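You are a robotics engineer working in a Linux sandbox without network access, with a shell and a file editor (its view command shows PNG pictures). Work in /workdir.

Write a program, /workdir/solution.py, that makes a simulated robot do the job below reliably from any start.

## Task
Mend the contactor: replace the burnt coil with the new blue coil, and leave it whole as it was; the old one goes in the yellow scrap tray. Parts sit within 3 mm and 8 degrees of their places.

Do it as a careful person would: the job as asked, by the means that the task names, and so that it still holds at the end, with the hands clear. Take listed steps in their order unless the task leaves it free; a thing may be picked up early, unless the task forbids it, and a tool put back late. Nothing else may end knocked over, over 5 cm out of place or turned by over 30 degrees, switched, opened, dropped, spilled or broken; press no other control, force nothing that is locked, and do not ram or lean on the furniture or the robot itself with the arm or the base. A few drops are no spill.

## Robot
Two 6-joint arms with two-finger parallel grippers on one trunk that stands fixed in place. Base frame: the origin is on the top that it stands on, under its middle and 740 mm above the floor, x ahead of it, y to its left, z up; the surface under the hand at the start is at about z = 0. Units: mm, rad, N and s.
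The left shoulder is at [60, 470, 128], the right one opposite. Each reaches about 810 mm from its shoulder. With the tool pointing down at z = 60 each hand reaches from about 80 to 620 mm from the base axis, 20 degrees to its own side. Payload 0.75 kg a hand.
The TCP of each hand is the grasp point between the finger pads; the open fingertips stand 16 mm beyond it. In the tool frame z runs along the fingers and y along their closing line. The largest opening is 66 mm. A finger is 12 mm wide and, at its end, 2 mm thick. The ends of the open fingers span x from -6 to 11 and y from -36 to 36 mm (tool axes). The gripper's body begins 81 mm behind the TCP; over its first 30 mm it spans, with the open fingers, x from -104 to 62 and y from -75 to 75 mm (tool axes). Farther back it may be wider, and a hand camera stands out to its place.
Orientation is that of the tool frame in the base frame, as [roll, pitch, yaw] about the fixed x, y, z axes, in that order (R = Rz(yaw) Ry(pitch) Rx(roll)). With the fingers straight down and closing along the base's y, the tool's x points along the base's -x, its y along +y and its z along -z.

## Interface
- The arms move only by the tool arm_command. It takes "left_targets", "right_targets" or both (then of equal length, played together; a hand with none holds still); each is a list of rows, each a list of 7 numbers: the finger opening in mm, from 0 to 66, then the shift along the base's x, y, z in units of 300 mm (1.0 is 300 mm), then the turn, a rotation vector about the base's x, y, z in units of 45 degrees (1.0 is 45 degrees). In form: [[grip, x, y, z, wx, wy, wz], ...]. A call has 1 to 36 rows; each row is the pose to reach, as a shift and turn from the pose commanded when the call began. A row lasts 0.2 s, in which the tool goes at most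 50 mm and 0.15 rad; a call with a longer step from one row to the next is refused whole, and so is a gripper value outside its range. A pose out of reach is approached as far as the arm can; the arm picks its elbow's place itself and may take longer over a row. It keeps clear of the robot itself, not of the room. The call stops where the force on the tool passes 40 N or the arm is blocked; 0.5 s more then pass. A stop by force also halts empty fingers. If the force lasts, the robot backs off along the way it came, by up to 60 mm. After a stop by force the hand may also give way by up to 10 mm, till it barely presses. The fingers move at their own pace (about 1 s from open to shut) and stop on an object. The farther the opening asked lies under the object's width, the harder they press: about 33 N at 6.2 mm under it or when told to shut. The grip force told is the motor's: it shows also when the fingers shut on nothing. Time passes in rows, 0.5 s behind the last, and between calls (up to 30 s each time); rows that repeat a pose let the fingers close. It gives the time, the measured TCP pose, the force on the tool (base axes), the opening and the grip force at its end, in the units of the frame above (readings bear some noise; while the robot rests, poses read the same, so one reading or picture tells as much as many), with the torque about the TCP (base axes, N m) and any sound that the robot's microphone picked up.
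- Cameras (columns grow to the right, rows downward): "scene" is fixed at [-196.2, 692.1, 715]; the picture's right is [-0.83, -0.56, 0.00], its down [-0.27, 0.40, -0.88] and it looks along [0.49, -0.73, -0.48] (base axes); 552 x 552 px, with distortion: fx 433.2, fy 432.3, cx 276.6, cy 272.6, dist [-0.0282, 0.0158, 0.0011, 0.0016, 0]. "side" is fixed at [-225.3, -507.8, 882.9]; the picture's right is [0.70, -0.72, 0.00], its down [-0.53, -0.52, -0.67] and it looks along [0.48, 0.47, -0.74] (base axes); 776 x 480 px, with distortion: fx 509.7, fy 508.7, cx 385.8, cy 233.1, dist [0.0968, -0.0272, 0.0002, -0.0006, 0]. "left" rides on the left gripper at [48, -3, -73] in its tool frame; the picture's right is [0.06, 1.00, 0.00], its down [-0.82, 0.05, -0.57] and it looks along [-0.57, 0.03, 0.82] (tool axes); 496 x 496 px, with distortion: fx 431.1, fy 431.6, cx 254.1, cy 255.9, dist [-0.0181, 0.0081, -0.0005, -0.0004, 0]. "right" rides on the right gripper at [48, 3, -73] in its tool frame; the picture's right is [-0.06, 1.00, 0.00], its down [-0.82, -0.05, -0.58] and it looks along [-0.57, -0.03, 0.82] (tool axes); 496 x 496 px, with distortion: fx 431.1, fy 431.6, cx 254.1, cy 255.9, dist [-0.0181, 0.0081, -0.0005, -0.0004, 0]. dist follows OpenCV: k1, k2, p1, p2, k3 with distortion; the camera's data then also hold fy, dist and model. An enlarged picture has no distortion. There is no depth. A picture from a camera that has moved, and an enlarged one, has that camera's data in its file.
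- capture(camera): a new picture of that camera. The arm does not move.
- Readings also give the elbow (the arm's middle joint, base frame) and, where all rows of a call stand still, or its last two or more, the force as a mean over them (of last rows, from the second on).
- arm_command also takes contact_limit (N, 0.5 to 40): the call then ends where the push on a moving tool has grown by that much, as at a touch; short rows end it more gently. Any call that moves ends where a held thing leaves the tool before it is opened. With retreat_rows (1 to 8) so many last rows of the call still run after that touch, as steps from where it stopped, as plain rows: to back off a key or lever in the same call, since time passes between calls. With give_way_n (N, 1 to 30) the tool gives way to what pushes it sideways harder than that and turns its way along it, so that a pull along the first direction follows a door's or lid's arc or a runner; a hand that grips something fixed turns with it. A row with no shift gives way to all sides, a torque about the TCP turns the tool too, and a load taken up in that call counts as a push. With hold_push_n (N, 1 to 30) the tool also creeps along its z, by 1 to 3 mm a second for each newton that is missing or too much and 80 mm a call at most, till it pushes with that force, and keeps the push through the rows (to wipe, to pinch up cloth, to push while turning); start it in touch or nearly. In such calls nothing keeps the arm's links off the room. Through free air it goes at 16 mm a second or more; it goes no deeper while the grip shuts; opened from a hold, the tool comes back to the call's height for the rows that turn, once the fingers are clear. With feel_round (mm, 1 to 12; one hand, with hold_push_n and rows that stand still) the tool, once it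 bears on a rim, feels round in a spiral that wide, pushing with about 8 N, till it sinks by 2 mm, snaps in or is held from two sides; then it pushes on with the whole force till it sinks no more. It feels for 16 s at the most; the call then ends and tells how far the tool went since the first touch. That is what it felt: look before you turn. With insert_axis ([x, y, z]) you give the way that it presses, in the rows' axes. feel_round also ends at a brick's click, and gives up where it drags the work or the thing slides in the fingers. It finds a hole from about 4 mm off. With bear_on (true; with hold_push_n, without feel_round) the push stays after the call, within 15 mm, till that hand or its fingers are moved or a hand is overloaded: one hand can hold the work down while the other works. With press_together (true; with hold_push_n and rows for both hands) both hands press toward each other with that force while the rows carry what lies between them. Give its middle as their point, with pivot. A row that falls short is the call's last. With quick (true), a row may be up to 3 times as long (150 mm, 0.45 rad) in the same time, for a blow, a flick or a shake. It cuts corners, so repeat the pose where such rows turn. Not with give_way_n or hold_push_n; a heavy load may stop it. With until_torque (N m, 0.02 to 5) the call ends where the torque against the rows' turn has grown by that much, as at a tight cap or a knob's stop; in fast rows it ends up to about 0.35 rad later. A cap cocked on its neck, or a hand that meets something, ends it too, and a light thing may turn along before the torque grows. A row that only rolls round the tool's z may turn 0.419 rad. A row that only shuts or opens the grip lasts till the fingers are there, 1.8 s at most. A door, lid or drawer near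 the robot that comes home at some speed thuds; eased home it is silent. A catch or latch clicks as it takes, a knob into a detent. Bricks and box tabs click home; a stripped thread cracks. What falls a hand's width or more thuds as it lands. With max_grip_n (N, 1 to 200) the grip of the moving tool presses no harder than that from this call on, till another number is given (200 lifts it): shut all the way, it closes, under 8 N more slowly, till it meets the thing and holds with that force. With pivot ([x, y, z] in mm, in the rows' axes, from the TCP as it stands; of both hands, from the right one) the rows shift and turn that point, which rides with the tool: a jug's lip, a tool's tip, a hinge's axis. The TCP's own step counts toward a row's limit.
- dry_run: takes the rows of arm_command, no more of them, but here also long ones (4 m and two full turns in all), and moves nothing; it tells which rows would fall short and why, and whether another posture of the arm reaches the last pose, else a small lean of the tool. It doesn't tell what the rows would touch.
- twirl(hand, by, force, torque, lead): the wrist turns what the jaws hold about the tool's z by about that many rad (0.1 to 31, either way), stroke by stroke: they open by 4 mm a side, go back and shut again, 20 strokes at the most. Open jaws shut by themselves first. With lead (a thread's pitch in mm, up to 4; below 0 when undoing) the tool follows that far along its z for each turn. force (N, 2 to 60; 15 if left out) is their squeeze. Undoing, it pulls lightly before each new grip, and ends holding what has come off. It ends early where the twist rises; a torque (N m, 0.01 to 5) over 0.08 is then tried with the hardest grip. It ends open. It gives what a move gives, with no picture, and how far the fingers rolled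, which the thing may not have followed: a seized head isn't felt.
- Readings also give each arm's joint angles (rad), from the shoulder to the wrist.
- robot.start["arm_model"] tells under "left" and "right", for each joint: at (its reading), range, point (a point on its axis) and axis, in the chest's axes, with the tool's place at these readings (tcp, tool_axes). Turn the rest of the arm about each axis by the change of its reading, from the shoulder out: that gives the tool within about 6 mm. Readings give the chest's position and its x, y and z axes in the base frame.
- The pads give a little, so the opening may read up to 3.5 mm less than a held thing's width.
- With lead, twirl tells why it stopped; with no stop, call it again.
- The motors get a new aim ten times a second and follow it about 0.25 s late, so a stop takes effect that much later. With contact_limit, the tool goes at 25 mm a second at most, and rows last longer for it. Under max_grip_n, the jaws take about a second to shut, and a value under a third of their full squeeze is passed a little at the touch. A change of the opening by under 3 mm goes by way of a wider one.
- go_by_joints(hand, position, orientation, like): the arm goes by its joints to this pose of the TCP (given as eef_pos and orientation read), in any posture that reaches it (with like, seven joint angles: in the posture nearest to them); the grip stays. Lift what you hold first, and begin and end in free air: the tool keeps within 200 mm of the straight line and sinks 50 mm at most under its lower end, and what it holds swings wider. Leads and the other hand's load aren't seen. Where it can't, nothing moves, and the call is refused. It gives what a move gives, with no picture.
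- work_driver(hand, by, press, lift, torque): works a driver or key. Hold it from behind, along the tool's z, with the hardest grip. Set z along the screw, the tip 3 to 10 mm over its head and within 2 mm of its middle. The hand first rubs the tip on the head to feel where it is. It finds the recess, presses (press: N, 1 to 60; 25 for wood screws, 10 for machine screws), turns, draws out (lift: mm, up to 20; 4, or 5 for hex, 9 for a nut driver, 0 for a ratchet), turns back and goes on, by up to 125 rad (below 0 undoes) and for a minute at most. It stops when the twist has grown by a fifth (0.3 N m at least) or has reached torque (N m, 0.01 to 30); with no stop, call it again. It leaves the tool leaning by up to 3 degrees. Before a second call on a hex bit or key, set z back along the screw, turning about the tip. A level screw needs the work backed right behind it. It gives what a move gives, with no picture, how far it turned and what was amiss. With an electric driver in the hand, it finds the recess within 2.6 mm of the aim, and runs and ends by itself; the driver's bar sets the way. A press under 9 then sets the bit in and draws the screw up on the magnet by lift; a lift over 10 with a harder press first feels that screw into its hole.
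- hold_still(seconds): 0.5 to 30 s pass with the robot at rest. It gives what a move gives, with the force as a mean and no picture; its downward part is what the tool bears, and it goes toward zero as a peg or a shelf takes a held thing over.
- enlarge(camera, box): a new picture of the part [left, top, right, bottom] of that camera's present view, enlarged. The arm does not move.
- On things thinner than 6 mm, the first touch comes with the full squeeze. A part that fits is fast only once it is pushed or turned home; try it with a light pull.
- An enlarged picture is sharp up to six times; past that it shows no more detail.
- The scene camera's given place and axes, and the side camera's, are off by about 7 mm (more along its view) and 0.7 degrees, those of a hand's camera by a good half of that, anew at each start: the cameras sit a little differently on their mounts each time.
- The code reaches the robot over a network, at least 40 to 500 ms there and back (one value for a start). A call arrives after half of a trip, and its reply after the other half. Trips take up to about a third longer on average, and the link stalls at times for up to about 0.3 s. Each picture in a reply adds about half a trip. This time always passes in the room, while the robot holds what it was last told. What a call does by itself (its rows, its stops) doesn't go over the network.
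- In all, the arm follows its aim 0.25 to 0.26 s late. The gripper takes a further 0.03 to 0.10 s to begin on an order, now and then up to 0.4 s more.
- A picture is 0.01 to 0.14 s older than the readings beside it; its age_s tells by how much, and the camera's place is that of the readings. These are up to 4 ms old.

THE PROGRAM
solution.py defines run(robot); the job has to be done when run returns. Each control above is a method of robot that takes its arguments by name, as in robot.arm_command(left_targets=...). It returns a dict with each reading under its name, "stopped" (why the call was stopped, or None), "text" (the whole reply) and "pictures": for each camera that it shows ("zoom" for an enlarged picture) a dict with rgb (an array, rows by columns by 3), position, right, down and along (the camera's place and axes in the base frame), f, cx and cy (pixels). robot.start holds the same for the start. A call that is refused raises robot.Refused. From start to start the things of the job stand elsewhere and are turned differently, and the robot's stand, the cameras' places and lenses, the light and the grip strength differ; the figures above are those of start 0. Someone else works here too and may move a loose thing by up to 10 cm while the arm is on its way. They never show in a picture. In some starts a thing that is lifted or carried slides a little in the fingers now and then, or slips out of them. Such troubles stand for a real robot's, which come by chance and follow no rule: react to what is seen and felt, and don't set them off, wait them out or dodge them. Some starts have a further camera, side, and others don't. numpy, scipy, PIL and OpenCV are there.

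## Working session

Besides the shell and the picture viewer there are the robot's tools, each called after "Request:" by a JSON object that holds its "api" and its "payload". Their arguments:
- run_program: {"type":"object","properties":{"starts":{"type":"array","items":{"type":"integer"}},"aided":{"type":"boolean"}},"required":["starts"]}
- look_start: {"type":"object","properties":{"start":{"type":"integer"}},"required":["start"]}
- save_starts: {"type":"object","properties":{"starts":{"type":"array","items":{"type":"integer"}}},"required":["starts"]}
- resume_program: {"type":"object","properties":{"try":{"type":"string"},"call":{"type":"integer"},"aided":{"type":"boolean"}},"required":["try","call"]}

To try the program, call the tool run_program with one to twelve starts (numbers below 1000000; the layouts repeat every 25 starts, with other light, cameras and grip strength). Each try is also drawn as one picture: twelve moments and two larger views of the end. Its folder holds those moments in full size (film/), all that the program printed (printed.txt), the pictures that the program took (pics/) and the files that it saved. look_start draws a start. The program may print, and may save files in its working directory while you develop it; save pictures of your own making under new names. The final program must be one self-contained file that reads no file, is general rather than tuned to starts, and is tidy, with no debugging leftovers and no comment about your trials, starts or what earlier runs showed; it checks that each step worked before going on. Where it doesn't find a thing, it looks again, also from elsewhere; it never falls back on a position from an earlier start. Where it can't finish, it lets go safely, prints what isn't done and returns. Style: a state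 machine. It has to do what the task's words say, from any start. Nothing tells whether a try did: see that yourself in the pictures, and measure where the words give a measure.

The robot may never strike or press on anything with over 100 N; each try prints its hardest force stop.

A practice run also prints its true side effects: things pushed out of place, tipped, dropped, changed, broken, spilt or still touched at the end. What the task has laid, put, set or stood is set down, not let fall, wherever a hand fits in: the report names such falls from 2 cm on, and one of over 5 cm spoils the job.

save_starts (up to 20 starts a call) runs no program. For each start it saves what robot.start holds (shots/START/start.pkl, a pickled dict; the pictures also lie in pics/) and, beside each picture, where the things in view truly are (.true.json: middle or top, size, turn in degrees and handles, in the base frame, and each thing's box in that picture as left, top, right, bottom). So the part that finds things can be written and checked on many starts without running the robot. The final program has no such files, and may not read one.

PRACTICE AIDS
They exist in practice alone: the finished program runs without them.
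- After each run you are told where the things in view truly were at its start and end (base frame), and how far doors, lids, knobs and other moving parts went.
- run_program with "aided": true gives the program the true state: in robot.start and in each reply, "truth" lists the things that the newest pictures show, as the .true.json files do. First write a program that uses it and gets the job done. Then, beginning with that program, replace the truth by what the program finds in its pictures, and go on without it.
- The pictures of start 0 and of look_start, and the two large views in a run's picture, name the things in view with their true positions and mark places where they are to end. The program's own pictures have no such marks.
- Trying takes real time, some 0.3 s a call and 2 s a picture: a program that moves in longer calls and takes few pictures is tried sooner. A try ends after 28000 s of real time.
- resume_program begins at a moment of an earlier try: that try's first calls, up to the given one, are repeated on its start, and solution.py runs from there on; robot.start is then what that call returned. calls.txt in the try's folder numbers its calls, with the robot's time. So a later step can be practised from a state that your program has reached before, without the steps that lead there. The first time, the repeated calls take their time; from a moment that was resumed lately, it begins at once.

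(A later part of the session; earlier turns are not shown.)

```bash
cd /workdir && cat src/d_arm.py
```

```text
# ---------------------------------------------------------------- the arms

OPEN = 66.0
DOWN = frame(np.diag([1.0, -1.0, -1.0]))
JOINTS = [0, 1, 3, 4, 5, 6]
UPPER_ARM, FOREARM, HAND = 306.0, 300.0, 200.0
PLAY = np.array([0.0015, 0.008, 0.005, 0.002, 0.002, 0.002])    # half the dead band of each joint
PLAIN_POSTURE = [0, 0, 0, 1.5, 0, 1.5, 0]
JOINT_ERROR = np.array([1.0, 1.0, 1.2, 1.8, 2.5, 4.0]) * DEG


class Setback(Exception):
    """Something did not go as planned; the step is to be taken up again."""


def heading_of(tool):
    """The way that a downward hand's camera looks."""
    return math.atan2(-tool[1, 0], -tool[0, 0])


def downward(x, y, z, heading):
    return level(x, y, z, heading + math.pi) @ DOWN


def points_down(tool):
    return tool[2, 2] < -0.6


class Arm:
    """One arm with its camera. It learns from its pictures how far its readings are off.

    The filter's state: six joint offsets, a pose error that drifts as the arm moves, and the
    x, y and yaw of the contactor.
    """

    def __init__(self, robot, side):
        self.robot, self.side, self.reply = robot, side, robot.start
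        self.model = robot.start['arm_model'][side]
        self.chest = np.array(robot.start['chest position'], float)
        self.shoulder = self.chest + self.model['point'][1]
        self.drift = spread(1.0, 0.25 * DEG)
        self.state = np.zeros(15)
        self.cov = np.diag(np.r_[JOINT_ERROR ** 2, np.diag(self.drift), np.zeros(3)])
        self.slack = np.zeros(6)
        self.grip = OPEN
        self.sounds = ''
        self.load = None        # the part in the fingers
        self.hold = None        # its pose in the tool frame
        self.mount, self.mount_known = None, False
        self.view_of(robot.start['pictures'][side])

    # ---- readings

    def reading(self, name):
        return self.reply[f'{self.side}_{name}']

    @property
    def read_pose(self):
        return frame(Rotation.from_euler('xyz', self.reading('orientation')).as_matrix(), self.reading('eef_pos'))

    def jacobian(self):
        moved, columns = np.eye(4), []
        for joint in JOINTS:
            point, axis = apply(moved, self.model['point'][joint]), moved[:3, :3] @ self.model['axis'][joint]
            columns.append(np.r_[np.cross(axis, self.reading('eef_pos') - self.chest - point), axis])
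            swing = turn(axis * (self.reading('joint angles')[joint] - self.model['at'][joint]))
            moved = frame(swing, point - swing @ point) @ moved
        return np.array(columns).T

    def effect(self):
        """How the filter's state shifts and turns the tool."""
        return np.hstack([self.jacobian(), np.eye(6), np.zeros((6, 3))])

    @property
    def pose(self):
        return nudge(self.read_pose, self.effect() @ self.state)

    # ---- seeing

    def look(self):
        return self.view_of(self.robot.capture(camera=self.side)['pictures'][self.side])

    def view_of(self, picture):
        view, opening = View(picture), self.reading('opening')
        if not self.mount_known and self.load is None:
            tool = self.read_pose
            arm = lever(tool[:3, 3] - view.eye)
            fingers = locate(view, finger_shape(opening), tool, arm @ spread(4, 0.25 * DEG) @ arm.T)
            self.mount_known = fingers.support > 0.85
            self.mount = inv(fingers.pose if fingers.good else tool) @ view.pose
        view.pose = self.pose @ self.mount
        view.hide_fingers(self.pose, opening)
        return view

    def sight(self, view, shape, pose, doubt, others=(), landmark=False, learn=True):
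        """Fits a thing that is at `pose` up to the covariance `doubt`; gives the fit or None."""
        seen = -lever(pose[:3, 3] - self.pose[:3, 3]) @ self.effect()
        seen[[0, 1, 5], [12, 13, 14]] = landmark
        expected = seen @ self.cov @ seen.T + doubt
        fit = locate(view, shape, pose, expected, others)
        surprise = gap(pose, fit.pose)
        if not fit.good or surprise @ np.linalg.solve(expected, surprise) > 50:
            return None
        if learn:
            gain = self.cov @ seen.T @ np.linalg.inv(expected)
            self.state += gain @ surprise
            self.cov -= gain @ (expected - fit.cov) @ gain.T
            fit.pose = self.pose @ self.mount @ inv(view.pose) @ fit.pose
            view.pose = self.pose @ self.mount
        return fit

    def set_landmark(self, pose, shift, angle):
        self.state[12:] = *pose[:2, 3], yaw_of(pose)
        self.cov[12:], self.cov[:, 12:] = 0, 0
        self.cov[12:, 12:] = np.diag([shift, shift, angle * DEG]) ** 2

    @property
    def landmark(self):
        return level(*self.state[12:14], 0, self.state[14])

    # ---- posture

    def wrist_roll(self, tool):
        away = tool[:2, 3] - self.shoulder[:2]
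        return wrap(math.atan2(away[1], away[0]) - heading_of(tool))

    def posture(self, tool):
        """How far the wrist is from the shoulder at this pose of the tool, and where the elbow is."""
        wrist = apply(tool, (0, 0, -HAND)) - self.shoulder
        reach, out = norm(wrist), norm(wrist[:2])
        rise = math.atan2(wrist[2], out) + math.acos(
            np.clip((UPPER_ARM ** 2 + reach ** 2 - FOREARM ** 2) / (2 * UPPER_ARM * reach), -1, 1))
        return reach, self.shoulder + UPPER_ARM * np.r_[wrist[:2] / out * math.cos(rise), math.sin(rise)]

    def line(self, start, end, pace):
        """Poses from start to end, turning the way that the wrist can."""
        swing = wrap(heading_of(end) - heading_of(start))
        swing += 2 * math.pi * round((self.wrist_roll(start) - self.wrist_roll(end) - swing) / (2 * math.pi))
        swing *= points_down(start) and points_down(end)
        rest = gap(start, nudge(end, [0, 0, 0, 0, 0, -swing]))
        count = math.ceil(max(norm(rest[:3]) / pace, (abs(swing) + norm(rest[3:])) / 0.125, 1))
        return [nudge(nudge(start, rest * share), [0, 0, 0, 0, 0, swing * share])
                for share in np.arange(1, count + 1) / count]

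    # ---- moving

    def command(self, steps, **options):
        """Runs rows, each a step from the commanded pose; gives why they were stopped, or None."""
        rows = [[float(value) for value in (self.grip, *step[:3] / 300, *step[3:] / (45 * DEG))] for step in steps]
        return self.take_in(self.robot.arm_command(**{f'{self.side}_targets': rows}, **options))

    def take_in(self, reply):
        """Notes the reply to a move; gives why that was stopped, or None."""
        before, self.reply = self.read_pose, reply
        self.sounds += ''.join(line for line in self.reply['text'].splitlines() if line.startswith('heard'))
        moved = gap(before, self.read_pose)
        kept = np.ones(15)
        kept[6:12] = 0.98 * math.exp(-norm(moved[:3]) / 300 - norm(moved[3:]) / 2)
        self.state *= kept
        self.cov *= np.outer(kept, kept)
        self.cov[6:12, 6:12] += (1 - kept[6] ** 2) * self.drift
        if self.load and self.reading('opening') < self.load.width(inv(self.hold)) / 2:
            lost, self.load, self.grip = self.load, None, OPEN
            lost.pose, lost.flat = self.pose @ self.hold, False
            raise Setback(f'the {lost.name} slipped out of the fingers')
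        return self.reply['stopped']

    def follow(self, poses, **options):
        """Takes the tool through the poses, first taking up the slack of the joints that are to turn."""
        while poses:
            batch, poses = poses[:20], poses[20:]
            jacobian, error = self.jacobian(), self.effect() @ self.state
            steps = [gap(self.read_pose, nudge(pose, -error)) for pose in batch]
            first, last = np.linalg.solve(jacobian, np.array([steps[:3][-1], steps[-1] - ([0] + steps)[-2]]).T).T
            take_up = (PLAY * np.sign(first) - self.slack) * np.clip(abs(first) / 0.002 - 0.5, 0, 1)
            self.slack = np.clip(self.slack + take_up + last * min(len(steps) - 1, 3), -PLAY, PLAY)
            stopped = self.command(paced([step + jacobian @ take_up for step in steps]), **options)
            if stopped:
                return stopped
        return None

    def go(self, poses):
        stopped = self.follow(poses)
        if stopped:
            raise Setback(f'the {self.side} arm was stopped: {stopped}')

    def move(self, target, pace):
        self.go(self.line(self.pose, target, pace))

    def swing(self, target):
        """Goes by the joints to a pose that asks for quite another posture."""
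        stopped = self.take_in(self.robot.go_by_joints(
            hand=self.side, position=target[:3, 3].tolist(), like=PLAIN_POSTURE,
            orientation=Rotation.from_matrix(target[:3, :3]).as_euler('xyz').tolist()))
        if stopped:
            raise Setback(f'the {self.side} arm was stopped: {stopped}')

    def reach(self, target):
        """Goes through free air to any pose; to one that points sideways with the camera on top at first."""
        if not points_down(target):
            along = target[:3, 2]
            top = unit(UP - along * along[2])
            self.swing(frame(np.c_[top, np.cross(along, top), along], target[:3, 3]))
        self.move(target, 25)

    def settle(self, target, tolerance):
        """Closes in on a pose that is nearly reached; tells whether the fingers are free to get there."""
        for _ in range(2):
            if miss(self.pose, target) < tolerance:
                break
            along = self.pose[:3, 2]
            if gap(self.pose, target)[:3] @ along > 2.5 and self.reading('ft_force') @ along < -12:
                return False
            self.move(target, 12)
        return True

    def press(self, force, seconds, over=None, **options):
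        """Lets the tool sink for so long, bearing on what it meets with this force; it may slide over to a pose."""
        rows, options = round(seconds / 0.2), dict(options, hold_push_n=force, insert_axis=[0, 0, -1])
        if over is None:
            self.command([np.zeros(6)] * rows, **options)
        else:
            self.follow([raised(over, self.pose[2, 3] - over[2, 3] - 1)] * rows, **options)

    def set_fingers(self, opening):
        self.grip = opening
        self.command([np.zeros(6)] * 2)

    def let_go(self, opening=OPEN):
        """Opens the fingers and draws them off."""
        if self.load:
            self.load.pose, self.load = self.pose @ self.hold, None
        self.set_fingers(opening)
        self.move(backed(self.pose, 32), 8)
        if opening != OPEN:
            self.set_fingers(OPEN)


def paced(steps):
    """The steps, with more put between wherever one row would be too long."""
    rows, last = [], np.zeros(6)
    for step in steps:
        change = gap(nudge(np.eye(4), last), nudge(np.eye(4), step))
        count = math.ceil(max(norm(change[:3]) / 48, norm(change[3:]) / 0.145, 1))
        rows += [last + (step - last) * (index + 1) / count for index in range(count)]
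        last = step
    return rows
```

```bash
cd /workdir && cat src/e_room.py
```

```text
# ---------------------------------------------------------------- room to move

HOUSING = np.array([150.0, 100.0, 86.0])
BODY = np.array([56.0, 38.0])       # half sizes of the contactor without its base plate
CRUISE = 46.0               # at this height fingers and load pass over what lies on the bench
LONGEST_REACH = 588.0
WALL_GAP = 485.0            # how far to the contactor's right the side wall lets the elbow go
MAST_RADIUS = 45.0
MEETING = np.array([240.0, 0.0, 230.0])     # where one hand passes a part to the other
LEAFLET_WIDTH, LEAFLET_HEIGHT, LEAFLET_LEAN = 420.0, 265.0, 0.5
# The corners of the gripper's body and camera, and the fingertips, in the tool frame.
BULK = np.array([(x, side * y, z) for side in (-1, 1) for x, y, z in (
    (-104, 25, -81), (-30, 75, -81), (30, 75, -81), (66, 18, -62), (40, 18, -55), (5, 38, 10))])


def nearest(points, solids):
    """How near the points come to any of the solids, given as (shape, pose)."""
    return min(shape.distance(pose, points) for shape, pose in solids)


def clearance(tool, opening, solids):
    return nearest(apply(tool, gripper_shape(opening).points), solids)


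def clear_stroke(tool, opening, width, solids):
    """Whether the fingertips meet none of the solids as they come in open and then close to a width."""
    way = list(itertools.product((opening / 2, opening / 2 + 2.5), np.arange(FINGERTIP, -70, -4)))
    way += [(y, FINGERTIP) for y in np.arange(width / 2 + 1, opening / 2, 1.5)]
    points = [(x, side * y, z) for x, side, (y, z) in itertools.product((-3, 4, 11), (-1, 1), way)]
    return nearest(apply(tool, points), solids) > 0


class Room:
    """What is known of the free bench, the leaflet and the contactor, and the routes that follow."""

    def __init__(self):
        self.housing = None
        self.top = 102.0
        self.leaflet = None     # a pose on its foot line, x pointing behind it
        self.ends = (-LEAFLET_WIDTH, LEAFLET_WIDTH)
        self.bare = np.zeros(MAP.shape[:2], bool)

    def is_bare(self, points):
        cells = np.round((points[..., :2] - MAP[0, 0]) / CELL).astype(int)
        inside = np.clip(cells, 0, np.array(self.bare.shape) - 1)
        return self.bare[inside[..., 0], inside[..., 1]] & (inside == cells).all(-1)

    def chart(self, view):
        """Enters the bare bench that a view shows."""
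        bench, seen = view.from_above(view.kinds()['bench'], 0)
        bench = cv2.medianBlur(np.uint8(bench > 0.5), 3) > 0
        slant = np.linalg.norm(MAP - view.eye[:2], axis=2) / view.eye[2]
        self.bare |= bench & seen & (slant < 1.5)
        if self.leaflet is not None:
            self.ends = [self.leaflet_end(side) for side in (-1, 1)]

    def leaflet_end(self, side):
        """Where, along the leaflet's foot line, bare bench begins behind it."""
        for along in side * np.arange(0, LEAFLET_WIDTH, 5.0):
            if self.is_bare(apply(self.leaflet, [(30, along, 0), (30, along + side * 10, 0)])).all():
                break
        return along

    def open_places(self, half, yaw, taken):
        """For each map cell, the room round a rectangle laid there; `taken` lists (pose, half sizes)."""
        free = cv2.morphologyEx(np.uint8(self.bare), cv2.MORPH_CLOSE, np.ones((3, 3)))
        for pose, extent in taken:
            free[outside(MAP, pose, extent) < 0] = 0
        fits = cv2.erode(free, np.uint8(stencil(half, yaw) <= 0), borderValue=0)
        return cv2.distanceTransform(fits, cv2.DIST_L2, 3) * CELL

    def find_leaflet(self, view):
        """Looks for a long straight line where the bench ends at something wide and pale."""
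        bench, seen = view.from_above(view.kinds()['bench'], 0)
        bench, other = (bench > 0.5) & seen, (bench <= 0.5) & seen
        rows = int(60 / CELL)
        foot = bench[:-rows - 1] & np.lib.stride_tricks.sliding_window_view(other[1:], rows, 0)[:-1].all(2)
        points = MAP[:-rows - 1][foot]
        points = points[points[:, 0] > self.housing[0, 3] + HOUSING[1] / 2]
        best = points[:0]
        for yaw in np.arange(-35, 36) * DEG:
            depth = points @ (math.cos(yaw), math.sin(yaw))
            near = abs(depth - depth[:, None]) < 1.5 * CELL
            if len(points) and near.sum(1).max() > len(best):
                best, facing = points[near[near.sum(1).argmax()]], yaw
        if len(best) * CELL > 90:
            self.leaflet = level(*best.mean(0), 0, facing)
        return self.leaflet is not None

    def leaflet_gaps(self, points):
        """How far each point is from the leaflet."""
        if self.leaflet is None:
            return np.full(points.shape[:-1], np.inf)
        behind, along, up = np.moveaxis(apply(inv(self.leaflet), points), -1, 0)
        return np.max([LEAFLET_LEAN * up - behind, self.ends[0] - along, along - self.ends[1], up - LEAFLET_HEIGHT], 0)

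    def hide_leaflet(self, view):
        pixels = np.dstack(np.meshgrid(*map(np.arange, view.size)))
        view.free[(view.rays(pixels)[..., 2] >= 0) | (self.leaflet_gaps(view.on_plane(pixels, 0)) < 3)] = 0

    def margins(self, arm, tool):
        """For each limit on a pose of the tool: the room to spare, and the way that gives more."""
        bulk = apply(tool, BULK)
        reach, elbow = arm.posture(tool)
        outward = np.r_[unit(tool[:2, 3] - arm.shoulder[:2]), 0]
        wall = arm.shoulder[1] - 35 if self.housing is None else self.housing[1, 3] - WALL_GAP
        return [(LONGEST_REACH - reach, -outward),
                (elbow[1] - wall if arm.side == 'right' else arm.shoulder[1] + 60 - elbow[1], outward),
                (norm(tool[:2, 3] - arm.shoulder[:2]) - 170, outward),
                (self.leaflet_gaps(bulk).min() - 15, np.array([-1, 0, 0])),
                (np.linalg.norm(bulk[:, :2], axis=1).min() - MAST_RADIUS, np.r_[unit(tool[:2, 3]), 0])]

    def margin(self, arm, tool, beside_housing=True):
        spare = [room for room, _ in self.margins(arm, tool)] + [150 * (2.9 - abs(arm.wrist_roll(tool)))]
        if beside_housing and self.housing is not None:
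            bulk = apply(tool, BULK)
            spare.append(np.maximum(outside(bulk, self.housing, BODY), bulk[:, 2] - self.top).min() - 6)
        return min(spare)

    def margin_to_work(self, arm, tool, beside_housing=True):
        """The room to spare at a pose and just over it."""
        return min(self.margin(arm, tool, beside_housing), self.margin(arm, raised(tool, 35), False))

    def eased(self, arm, tool):
        """The pose, shifted sideways as far as its limits ask."""
        for _ in range(30):
            spare, way = min(self.margins(arm, tool), key=lambda limit: limit[0])
            if spare >= 0:
                break
            tool = nudge(tool, np.r_[way * min(1 - spare, 10), 0, 0, 0])
        return tool

    def aloft(self, arm, tool):
        """The pose, raised until the hand and its load pass over everything near."""
        points = apply(tool, np.vstack([BULK, [(5, side * 40, FINGERTIP) for side in (-1, 0, 1)]]))
        if arm.load:
            points = np.vstack([points, apply(tool @ arm.hold, box_corners(arm.load.size))])
        floor = self.top + 15
        if self.housing is not None:
            floor = np.maximum(CRUISE, floor - 1.2 * np.maximum(outside(points, self.housing, BODY) - 25, 0))
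        return raised(tool, max((floor - points[:, 2]).max(), 0))

    def station(self, arm):
        """A pose in free air, from which the hand can swing up to meet the other."""
        side = np.sign(arm.shoulder[1])
        return self.eased(arm, downward(MEETING[0], side * 260, MEETING[2] + 10, -side))

    def travel(self, arm, target):
        """Takes the tool to the target, or as little over it as is safe to move at."""
        if not points_down(arm.pose):
            arm.move(backed(arm.pose, 70), 20)
            arm.swing(self.station(arm))
        end = self.aloft(arm, self.eased(arm, self.aloft(arm, target)))
        for _ in range(3):
            start = self.aloft(arm, arm.pose)
            if start[2, 3] > arm.pose[2, 3] + 4:
                arm.go([self.eased(arm, pose) for pose in arm.line(arm.pose, start, 12)])
            route = [self.aloft(arm, self.eased(arm, self.aloft(arm, pose)))
                     for pose in arm.line(arm.pose, end, 22 if arm.load else 32)]
            arm.go(route + [end])
            if miss(arm.pose, end) < 25:
                break
        arm.settle(end, 6)

    def viewpoint(self, arm, point, height, slant):
        """A pose with the camera `height` over a point and that point `slant` ahead of the vertical, or None."""
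        best, least = None, np.inf
        for heading in heading_of(arm.pose) + np.arange(-6, 6) * 30 * DEG:
            back = (height * math.tan(slant) - arm.mount[0, 3]) * np.array([math.cos(heading), math.sin(heading)])
            ideal = self.aloft(arm, downward(*point[:2] - back, point[2] + height + arm.mount[2, 3], heading))
            tool = self.eased(arm, ideal)
            shift = norm(tool[:3, 3] - ideal[:3, 3])
            cost = shift + 12 * abs(arm.wrist_roll(tool) - arm.wrist_roll(arm.pose))
            if shift < 0.4 * height and self.margin(arm, tool) > -1 and cost < least:
                best, least = tool, cost
        return best
```

```bash
cd /workdir && sed -n 1,420p src/f_job.py
```

```text
# ---------------------------------------------------------------- the job

HALF_TURN = level(yaw=math.pi)
STAND_OFF = frame(pos=(30, 0, -65))         # from a grasp to where the camera has the part in full view
TRAY_FLOOR = 4.0
SURVEY_POINTS = ((250, -70), (380, -300), (200, -290), (80, -190), (150, 10), (380, -90), (260, 100), (110, 130),
                 (260, -400), (380, 100), (200, 240))
MOST_SETBACKS = 10


class Thing:
    """A loose thing. Heights: `seat` and `entry` of its foot in the contactor, `grip` of the TCP over its foot,
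    and `skirt` of the hollow under it."""

    def __init__(self, name, shape, size, kind, seat=None, entry=None, grip=None, skirt=0.0):
        self.name, self.shape, self.size, self.kind = name, shape, np.array(size, float), kind
        self.seat, self.entry, self.grip, self.skirt = seat, entry, grip, skirt
        self.to_middle = frame(pos=(0, 0, self.size[2] / 2))
        self.overturn = frame(turn([math.pi, 0, 0]), (0, 0, self.size[2] + skirt))
        self.pose = None
        self.flat = True        # false while it may lie any way round, or on top of something

    def doubt(self, shift, angle):
        if self.flat:
            return spread([shift, shift, 0.6], np.array([0.3, 0.3, angle]) * DEG)
        return spread(shift, angle * DEG)

    def width(self, approach):
        return (self.size - UP * self.skirt)[abs(approach[:3, 1]).argmax()]

    def centre(self, across):
        """The point that comes to lie midway between fingers that close along an axis."""
        return UP * (self.size[2] + self.skirt * abs(across[2])) / 2

    def approach(self, down=-UP, across=(0, -1, 0), lean=0, shift=0, shallower=0):
        """The pose, in this thing's frame, of a tool that comes from a direction and closes along an axis."""
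        across = np.array(across, float)
        along = unit(down - (down @ across) * across)
        depth = self.size[2] / 2 - self.grip - abs(lean) / 16 - shallower
        return (frame(np.c_[np.cross(across, along), across, along], self.centre(across))
                @ frame(turn([0, lean * DEG, 0]), (shift, 0, depth + FINGERTIP)) @ frame(pos=(-3, 0, -FINGERTIP)))

    def approaches(self, down, rolls=(0,)):
        """All ways to take it from about this direction, as (cost, approach), the plainest first.

        Fingers that come with a roll turn the thing square to themselves as they close.
        """
        ways, steps = [], (0, -12, 12, -24, 24)
        for axis, side in itertools.product(np.flatnonzero((self.size < OPEN - 8) & (abs(down) < 0.75)), (-1, 1)):
            plain = self.approach(down, side * np.eye(3)[axis])
            length, _, height = self.size @ abs(plain[:3, :3]) / 2
            overlap = height + FINGERTIP + self.size[2] / 2 - self.grip
            for lean, shift, shallower in itertools.product(steps, steps + (-38, 38), (0, 4, 8)):
                if abs(shift) < length - 12 and overlap - shallower > 6:
                    approach = self.approach(down, plain[:3, 1], lean, shift, shallower)
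                    cost = (0.6 * (abs(lean) + abs(shift)) + 2 * shallower + 8 * (axis != 1)
                            + 60 * (not from_top(approach)) + 40 * (approach[2, 0] < -0.6))
                    pivot = FINGERTIP - (overlap - shallower) / 2
                    for roll in rolls:
                        rolled = backed(approach @ frame(turn([roll * DEG, 0, 0]), (0, 0, pivot)), pivot)
                        ways.append((cost + 1.5 * abs(roll), rolled))
        return sorted(ways, key=lambda way: way[0])

    def squared(self, approach):
        """The approach as it is once the fingers have closed."""
        across = np.round(approach[:3, 1])
        off = (self.centre(across) - approach[:3, 3]) @ across
        return nudge(approach, np.r_[off * across, np.cross(approach[:3, 1], across)])


def from_top(approach):
    """Whether a part that is taken this way can be stood on its foot."""
    return approach[2, 2] < -math.cos(32 * DEG)


class State(Enum):
    SURVEY = auto()
    AIM = auto()
    FIND = auto()
    GRASP = auto()
    LIFT = auto()
    OFFER = auto()
    RELEASE = auto()
    PARK = auto()
    SCRAP = auto()
    FIT = auto()
    CHECK = auto()
    RECOVER = auto()
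    FINISH = auto()
    GIVE_UP = auto()
    END = auto()


class Job:
    def __init__(self, robot):
        self.robot = robot
        self.left, self.right = Arm(robot, 'left'), Arm(robot, 'right')
        self.room = Room()
        self.housing, self.bench = housing_shape(), (bench_shape(), level())
        self.cover = Thing('arc cover', cover_shape(), (112, 54, 24), 'pale', 78, 85.2, 22, 8.2)
        self.armature = Thing('armature', armature_shape(), (101, 32, 24), 'red', 60, 75.5, 22)
        self.retainer = Thing('retainer', retainer_shape(), (52, 36, 9), 'pale', 46, 55, 18.7)
        self.burnt = Thing('burnt coil', coil_shape('burnt', 'brown', 'steel'), (50, 44, 26), 'dark', 20, 55, 28.5)
        self.new = Thing('new coil', coil_shape('blue', 'blue', 'brass'), (50, 44, 26), 'blue', 20, 55, 28.5)
        self.tray = Thing('scrap tray', tray_shape(), (130, 110, 30), 'yellow')
        self.stack = [self.burnt, self.retainer, self.armature, self.cover]
        self.things = self.stack + [self.new, self.tray]
        self.steps = [(self.cover, State.PARK), (self.armature, State.PARK), (self.retainer, State.PARK),
                      (self.burnt, State.SCRAP), (self.new, State.FIT), (self.retainer, State.FIT),
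                      (self.armature, State.FIT), (self.cover, State.FIT)]
        self.hand = self.right
        self.approach = None    # the pose of the tool in the frame of the part that it is to take
        self.blocked = []       # places at which a part did not get down to the bench
        self.hindered = []      # poses of the tool at which it did not get hold of a part
        self.setbacks = 0
        self.surveyed = False

    @property
    def part(self):
        return self.steps[0][0]

    @property
    def goal(self):
        return self.steps[0][1]

    @property
    def other(self):
        return self.left if self.hand is self.right else self.right

    def run(self):
        handlers = {State.SURVEY: self.survey, State.AIM: self.aim, State.FIND: self.find, State.GRASP: self.grasp,
                    State.LIFT: self.lift, State.OFFER: self.offer, State.RELEASE: self.release,
                    State.PARK: self.park, State.SCRAP: self.scrap, State.FIT: self.fit, State.CHECK: self.check,
                    State.RECOVER: self.recover, State.FINISH: self.finish, State.GIVE_UP: self.give_up}
        state = State.SURVEY
        while state is not State.END:
            try:
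                state = handlers[state]()
            except (Setback, self.robot.Refused) as setback:
                print(f'{state.name}: {setback}')
                self.setbacks += 1
                if state is State.GIVE_UP:
                    return
                state = State.RECOVER if self.setbacks <= MOST_SETBACKS else State.GIVE_UP

    # ---- looking

    def seat(self, part):
        return raised(self.room.housing, part.seat)

    def seated(self, but=None):
        return [(part.shape, self.seat(part)) for part in self.stack if part is not but]

    def loose(self, but=None):
        skipped = self.stack + [but, self.left.load, self.right.load]
        return [thing for thing in self.things if thing not in skipped and thing.pose is not None]

    def scene(self, but=None):
        """The contactor and what lies about, as (shape, pose)."""
        loose = [(thing.shape, thing.pose) for thing in self.loose(but)]
        return [(self.housing, self.room.housing)] + self.seated(but) + loose

    def on_contactor(self, pose):
        return pose[2, 3] > 10 and outside(pose[:3, 3], self.room.housing, BODY) < 0

    def look(self, arm):
        """A picture from a hand's camera. It measures how the load is held and recalibrates on the contactor."""
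        view = arm.look()
        if arm.load:
            self.measure_hold(arm, view)
            view.hide_box(arm.pose @ arm.hold, arm.load.size)
        if norm(view.eye - arm.landmark[:3, 3]) < 420:
            arm.sight(view, self.housing, arm.landmark, spread(0.2, 0.05 * DEG), self.seated(), True)
        if arm is self.right:
            self.room.housing = arm.landmark
            self.room.chart(view)
        return view

    def measure_hold(self, arm, view):
        tool = arm.pose
        for shift, angle in (([2, 0.7, 3], [1, 3, 1]), ([6, 1, 7], [2, 10, 2])):
            doubt = spread(shift, np.array(angle) * DEG, tool[:3, :3])
            fit = locate(view, arm.load.shape, tool @ arm.hold, doubt, self.scene())
            if fit.good:
                arm.hold = inv(tool) @ fit.pose
                return

    def see(self, arm, view, thing, shift, angle):
        """Measures a thing near where it was last; tells whether it is there."""
        prior = thing.pose
        if thing in self.stack:
            prior, shift, angle = self.seat(thing), 1.2, 1.5
        fit = arm.sight(view, thing.shape, prior, thing.doubt(shift, angle), self.scene(thing))
        if fit:
            thing.pose = on_level(fit.pose, prior[2, 3]) if thing.flat else fit.pose
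        return fit is not None

    def on_bench(self, points):
        return (self.room.leaflet_gaps(points) > 0) & (outside(points, self.room.housing, BODY) > 4)

    def guesses(self, view, thing):
        """Poses at which a view may show a thing: flat on the bench, or however it fell."""
        if thing.flat:
            turns = (0, math.pi / 2)[:1 + (thing.size[0] < 1.3 * thing.size[1])]
            return [guess @ level(yaw=yaw) for guess in patches(view, thing.kind, thing.size, 0)
                    if self.on_bench(guess[:3, 3]) for yaw in turns]
        floors = [(0, self.on_bench(np.dstack([MAP, 0 * MAP[..., 0]])))]
        floors += [(height, outside(MAP, self.room.housing, BODY) < 0) for height in (self.new.entry, HOUSING[2])]
        floors += [(other.size[2], outside(MAP, other.pose, other.size[:2] / 2) < 0) for other in self.loose(thing)]
        points = spots(view, thing.kind, thing.size, floors, thing.pose[:3, 3])
        fallen_back = [raised(self.room.housing, height) for height in np.arange(thing.seat, thing.entry + 6, 5)]
        return [thing.pose] + fallen_back + tumbles(view, thing.kind, thing.shape, thing.size, points)

    def likely(self, view, thing, fit):
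        """Whether a fit is well borne out, has the thing's colour, and rests on something."""
        space = nearest(apply(fit.pose, thing.shape.points), self.scene(thing) + [self.bench])
        rests = thing.flat or (abs(space) < 3 + view.depth(fit.pose[:3, 3]) / 40 and fit.merit > 18)
        return (rests and fit.support > 0.7 and fit.count > 0.45 * len(Edges(view, thing.shape, fit.pose).points)
                and view.share(thing.kind, fit.pose, thing.size) > 0.3)

    def spot(self, arm, view, thing):
        """Finds a thing anywhere in a view; tells whether it did."""
        def fits(guesses, shift, angle):
            found = [arm.sight(view, thing.shape, guess, thing.doubt(shift, angle), self.scene(thing), learn=False)
                     for guess in guesses]
            return sorted(filter(None, found), key=lambda fit: -fit.merit)

        if not thing.flat:
            self.room.hide_leaflet(view)
            hide_known(view, self.scene(thing))
        found = fits(self.guesses(view, thing), 5, 6 if thing.flat else 10)
        if not thing.flat:
            found += fits([fit.pose @ thing.overturn for fit in found[:3]], 2, 4)
        found = [fit for fit in found if self.likely(view, thing, fit)]
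        if not found:
            return False
        pose = max(found, key=lambda fit: fit.merit).pose
        if thing in (self.retainer, self.burnt) and pose[2, 2] < 0:     # these may lie either side up
            pose = pose @ thing.overturn
        if thing.pose is not None and pose[:3, 0] @ thing.pose[:3, 0] < 0:
            pose = pose @ HALF_TURN
        thing.pose = on_level(pose, 0) if thing.flat else pose
        return True

    def use(self, arm):
        """Makes this the working hand, and gets the other out of its way."""
        if arm is not self.hand:
            self.rest(self.hand)
        self.hand = arm

    def rest(self, arm):
        self.room.travel(arm, downward(arm.shoulder[0] + 250, 0.85 * arm.shoulder[1], 230, 0))

    def overlook(self, point, height=290):
        """A view of a point on the bench from whichever hand gets there, or None."""
        for arm in (self.right, self.left):
            pose = self.room.viewpoint(arm, np.r_[point, 0], height, 24 * DEG)
            if pose is not None:
                self.use(arm)
                self.room.travel(arm, pose)
                return self.look(arm)
        return None

    def leads(self, thing):
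        """Points of the bench worth a look: where the thing was, where fixed cameras hint, and all over."""
        last = [] if thing.pose is None else [thing.pose[:2, 3]]
        yield from last * 2
        for camera in [name for name in ('scene', 'side') if name in self.robot.start['pictures']]:
            view = View(self.robot.capture(camera=camera)['pictures'][camera])
            for guess in patches(view, thing.kind, thing.size, 0, 2):
                if self.room.leaflet_gaps(guess[:3, 3]) > -20:
                    yield guess[:2, 3]
        yield from sorted(SURVEY_POINTS, key=lambda point: sum(norm(point - place) for place in last))

    def search(self, thing):
        for count, point in enumerate(self.leads(thing)):
            view = self.overlook(point, 290 if count else 220)
            if view and self.spot(self.hand, view, thing):
                return
        raise Setback(f'cannot find the {thing.name}')

    def review(self, part):
        """Looks whether anything else has come to lie beside a part."""
        view = self.overlook(part.pose[:2, 3], 250)
        for thing in self.loose(part):
            if view and thing.flat:
                self.spot(self.hand, view, thing)

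    def find_contactor(self):
        arm, whole = self.right, self.housing
        for part in self.stack:
            whole = whole.joined(part.shape, part.seat)
        for point in SURVEY_POINTS:
            pose = self.room.viewpoint(arm, np.r_[point, 50], 270, 26 * DEG)
            if pose is None:
                continue
            self.room.travel(arm, pose)
            view = arm.look()
            for guess in patches(view, 'pale', self.cover.size, self.cover.seat, 5):
                facing = guess[:2, 0] @ (arm.shoulder[:2] - guess[:2, 3]) > 0
                arm.set_landmark(guess if facing else guess @ HALF_TURN, 15, 8)
                if arm.sight(view, whole, arm.landmark, spread(0.2, 0.05 * DEG), (), True):
                    self.room.housing = arm.landmark
                    return
        raise Setback('cannot find the contactor')

    # ---- planning

    def ease(self, part, pose, beside_housing=True):
        """The room that the right hand has to take a part from a pose and put it straight in."""
        ways = (pose, pose @ HALF_TURN)[:1 + (part is self.new)]
        return max(self.room.margin_to_work(self.right, way @ part.approach(), beside_housing) for way in ways)

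    def handy(self, arm, approach):
        """Whether the part, taken this way, can go straight in. Only a coil may go in either way round."""
        along = abs(approach[0, 0]) if self.part in (self.new, self.burnt) else approach[0, 0]
        return arm is self.right and min(along, -approach[2, 2]) > math.cos(9 * DEG) and norm(approach[:2, 3]) < 8

    def gape(self, part, approach):
        """The opening that leaves the fingers most room and nothing else between them, and that room."""
        if part in self.stack:
            return OPEN, np.inf
        tool, width, others = part.pose @ approach, part.width(approach), self.scene(part)
        rooms = {OPEN: -np.inf}
        for opening in (OPEN, width + 22, width + 12, width + 7):
            if opening <= OPEN and max(rooms.values()) < 3.5 and clear_stroke(tool, opening, width, others):
                rooms[opening] = clearance(tool, opening, others + [self.bench, (part.shape, part.pose)])
        return max(rooms.items(), key=lambda item: item[1] + item[0] / 50)

    def failures(self, part, approach):
        return sum(miss(part.pose @ approach, pose) < 10 for pose in self.hindered)

    def choose_grasp(self, part):
        """The hand and the approach that take a part with most ease."""
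        if part in self.stack:
            return self.right, part.approach()
        best, least = None, 220
        for cost, approach in part.approaches(-part.pose[2, :3], (0, -12, 12, -24, 24)):
            if cost > least:
                break
            tool, room = part.pose @ approach, self.gape(part, approach)[1]
            cost += 8 * max(3 - room, 0) + 30 * self.failures(part, approach)
            for arm in (self.right, self.left):
                spare = self.room.margin_to_work(arm, tool, False)
                total = (cost + 25 * (not self.handy(arm, approach)) + 1.2 * abs(arm.wrist_roll(tool))
                         + 8 * max(-spare, 0) + 0.15 * max(25 - spare, 0))
                if total < least and spare > -14 and room > -2.5:
                    best, least = (arm, approach), total
        if best is None:
            raise Setback(f'no hand can reach the {part.name}')
        return best

    def choose_meeting(self, giver):
        """How the other hand is to take the giver's load from its top, and where the load is to be for that."""
        part, held = giver.load, inv(giver.hold)
        solids = [(gripper_shape(part.width(held)), held)]

        def effort(way):
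            cost, approach = way
            room = min(clearance(approach, opening, solids) for opening in (OPEN, part.width(approach)))
            return cost - 5 * approach[:3, 0] @ held[:3, 0] + 8 * max(8 - room, 0) + 30 * self.failures(part, approach)
        approach = min(part.approaches(-UP), key=effort)[1]
        across = np.array([0, -np.sign(giver.shoulder[1]), 0])
        rot = Rotation.align_vectors([across, -across - UP, UP],
                                     [held[:3, 2], approach[:3, 2], held[:3, 0] + approach[:3, 0]], [20, 1, 0.2])[0]
        steepness = -rot.apply(approach[:3, 2])[2]
        return approach, frame(rot.as_matrix(), MEETING + (140 * steepness - 40) * across) @ inv(part.to_middle)

    def places(self, part, rim):
        """Poses on bare bench with a rim round the part and the fingers, as (cost, pose), the cheapest first."""
        taken = self.blocked + [(self.room.housing, HOUSING[:2] / 2)]
        taken += [(thing.pose, np.maximum(thing.size[:2] / 2, (0, 42))) for thing in self.loose(part)]
        points, found = MAP[::4, ::4], []
        distance = np.linalg.norm(points - self.room.housing[:2, 3], axis=2)
        reached = np.linalg.norm(points - self.right.shoulder[:2], axis=2) < LONGEST_REACH - 15
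        for swing in (0, -45, 45, 90):
            yaw = yaw_of(self.room.housing) + swing * DEG
            room = self.room.open_places(np.array([part.size[0] / 2, 39]) + rim, yaw, taken)[::4, ::4]
            cost, usable = distance + abs(swing) - 3 * np.minimum(room, 12), reached & (room > 0)
            found += [(price, point, yaw) for price, point in zip(cost[usable], points[usable])]
        for price, point, yaw in sorted(found, key=lambda place: place[0]):
            yield price, level(*point, 0, yaw)

    def choose_place(self, arm):
        """A place for the load, from where the right hand can take it up again with ease."""
        part, best, least = arm.load, None, np.inf
        for rim, needed in ((11, 3), (4, -2)):
            for cost, pose in self.places(part, rim):
                if cost > least or norm(pose[:2, 3] - arm.shoulder[:2]) > LONGEST_REACH:
                    continue
                again = self.ease(part, pose)
                for pose in (pose, pose @ HALF_TURN)[:1 + (part is self.new)]:
                    tool = pose @ inv(arm.hold)
                    spare = min(self.room.margin_to_work(arm, tool), again)
                    total = cost + 2 * max(20 - spare, 0) + 8 * abs(arm.wrist_roll(tool) - arm.wrist_roll(arm.pose))
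                    if spare > needed and total < least:
                        best, least = pose, total
            if best is not None:
                return best
        raise Setback(f'no bare place for the {part.name}')

    def choose_place_in_tray(self, arm):
        def ease(pose):
            tool = pose @ inv(arm.hold)
            return (min(self.room.margin_to_work(arm, tool), 15) - 0.4 * norm(pose[:2, 3] - self.tray.pose[:2, 3])
                    - 4 * abs(arm.wrist_roll(tool) - arm.wrist_roll(arm.pose)))
        return max((raised(self.tray.pose @ level(*shift, 0, yaw * DEG), TRAY_FLOOR)
                    for shift in itertools.product((-16, 0, 16), (-8, 0, 8)) for yaw in range(0, 360, 30)), key=ease)

    # ---- handling

    def close_in(self, arm, distance, tolerance):
        """Brings the open fingers to so far short of their grasp on the part, looking after each move."""
        part = self.part
        for _ in range(4):
            target = backed(part.pose @ self.approach, distance)
            if distance and part.flat:
                arm.move(target, 15)
            elif arm.follow(arm.line(arm.pose, target, 5), contact_limit=20):
                raise Setback(f'the fingers met something at the {part.name}')
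```

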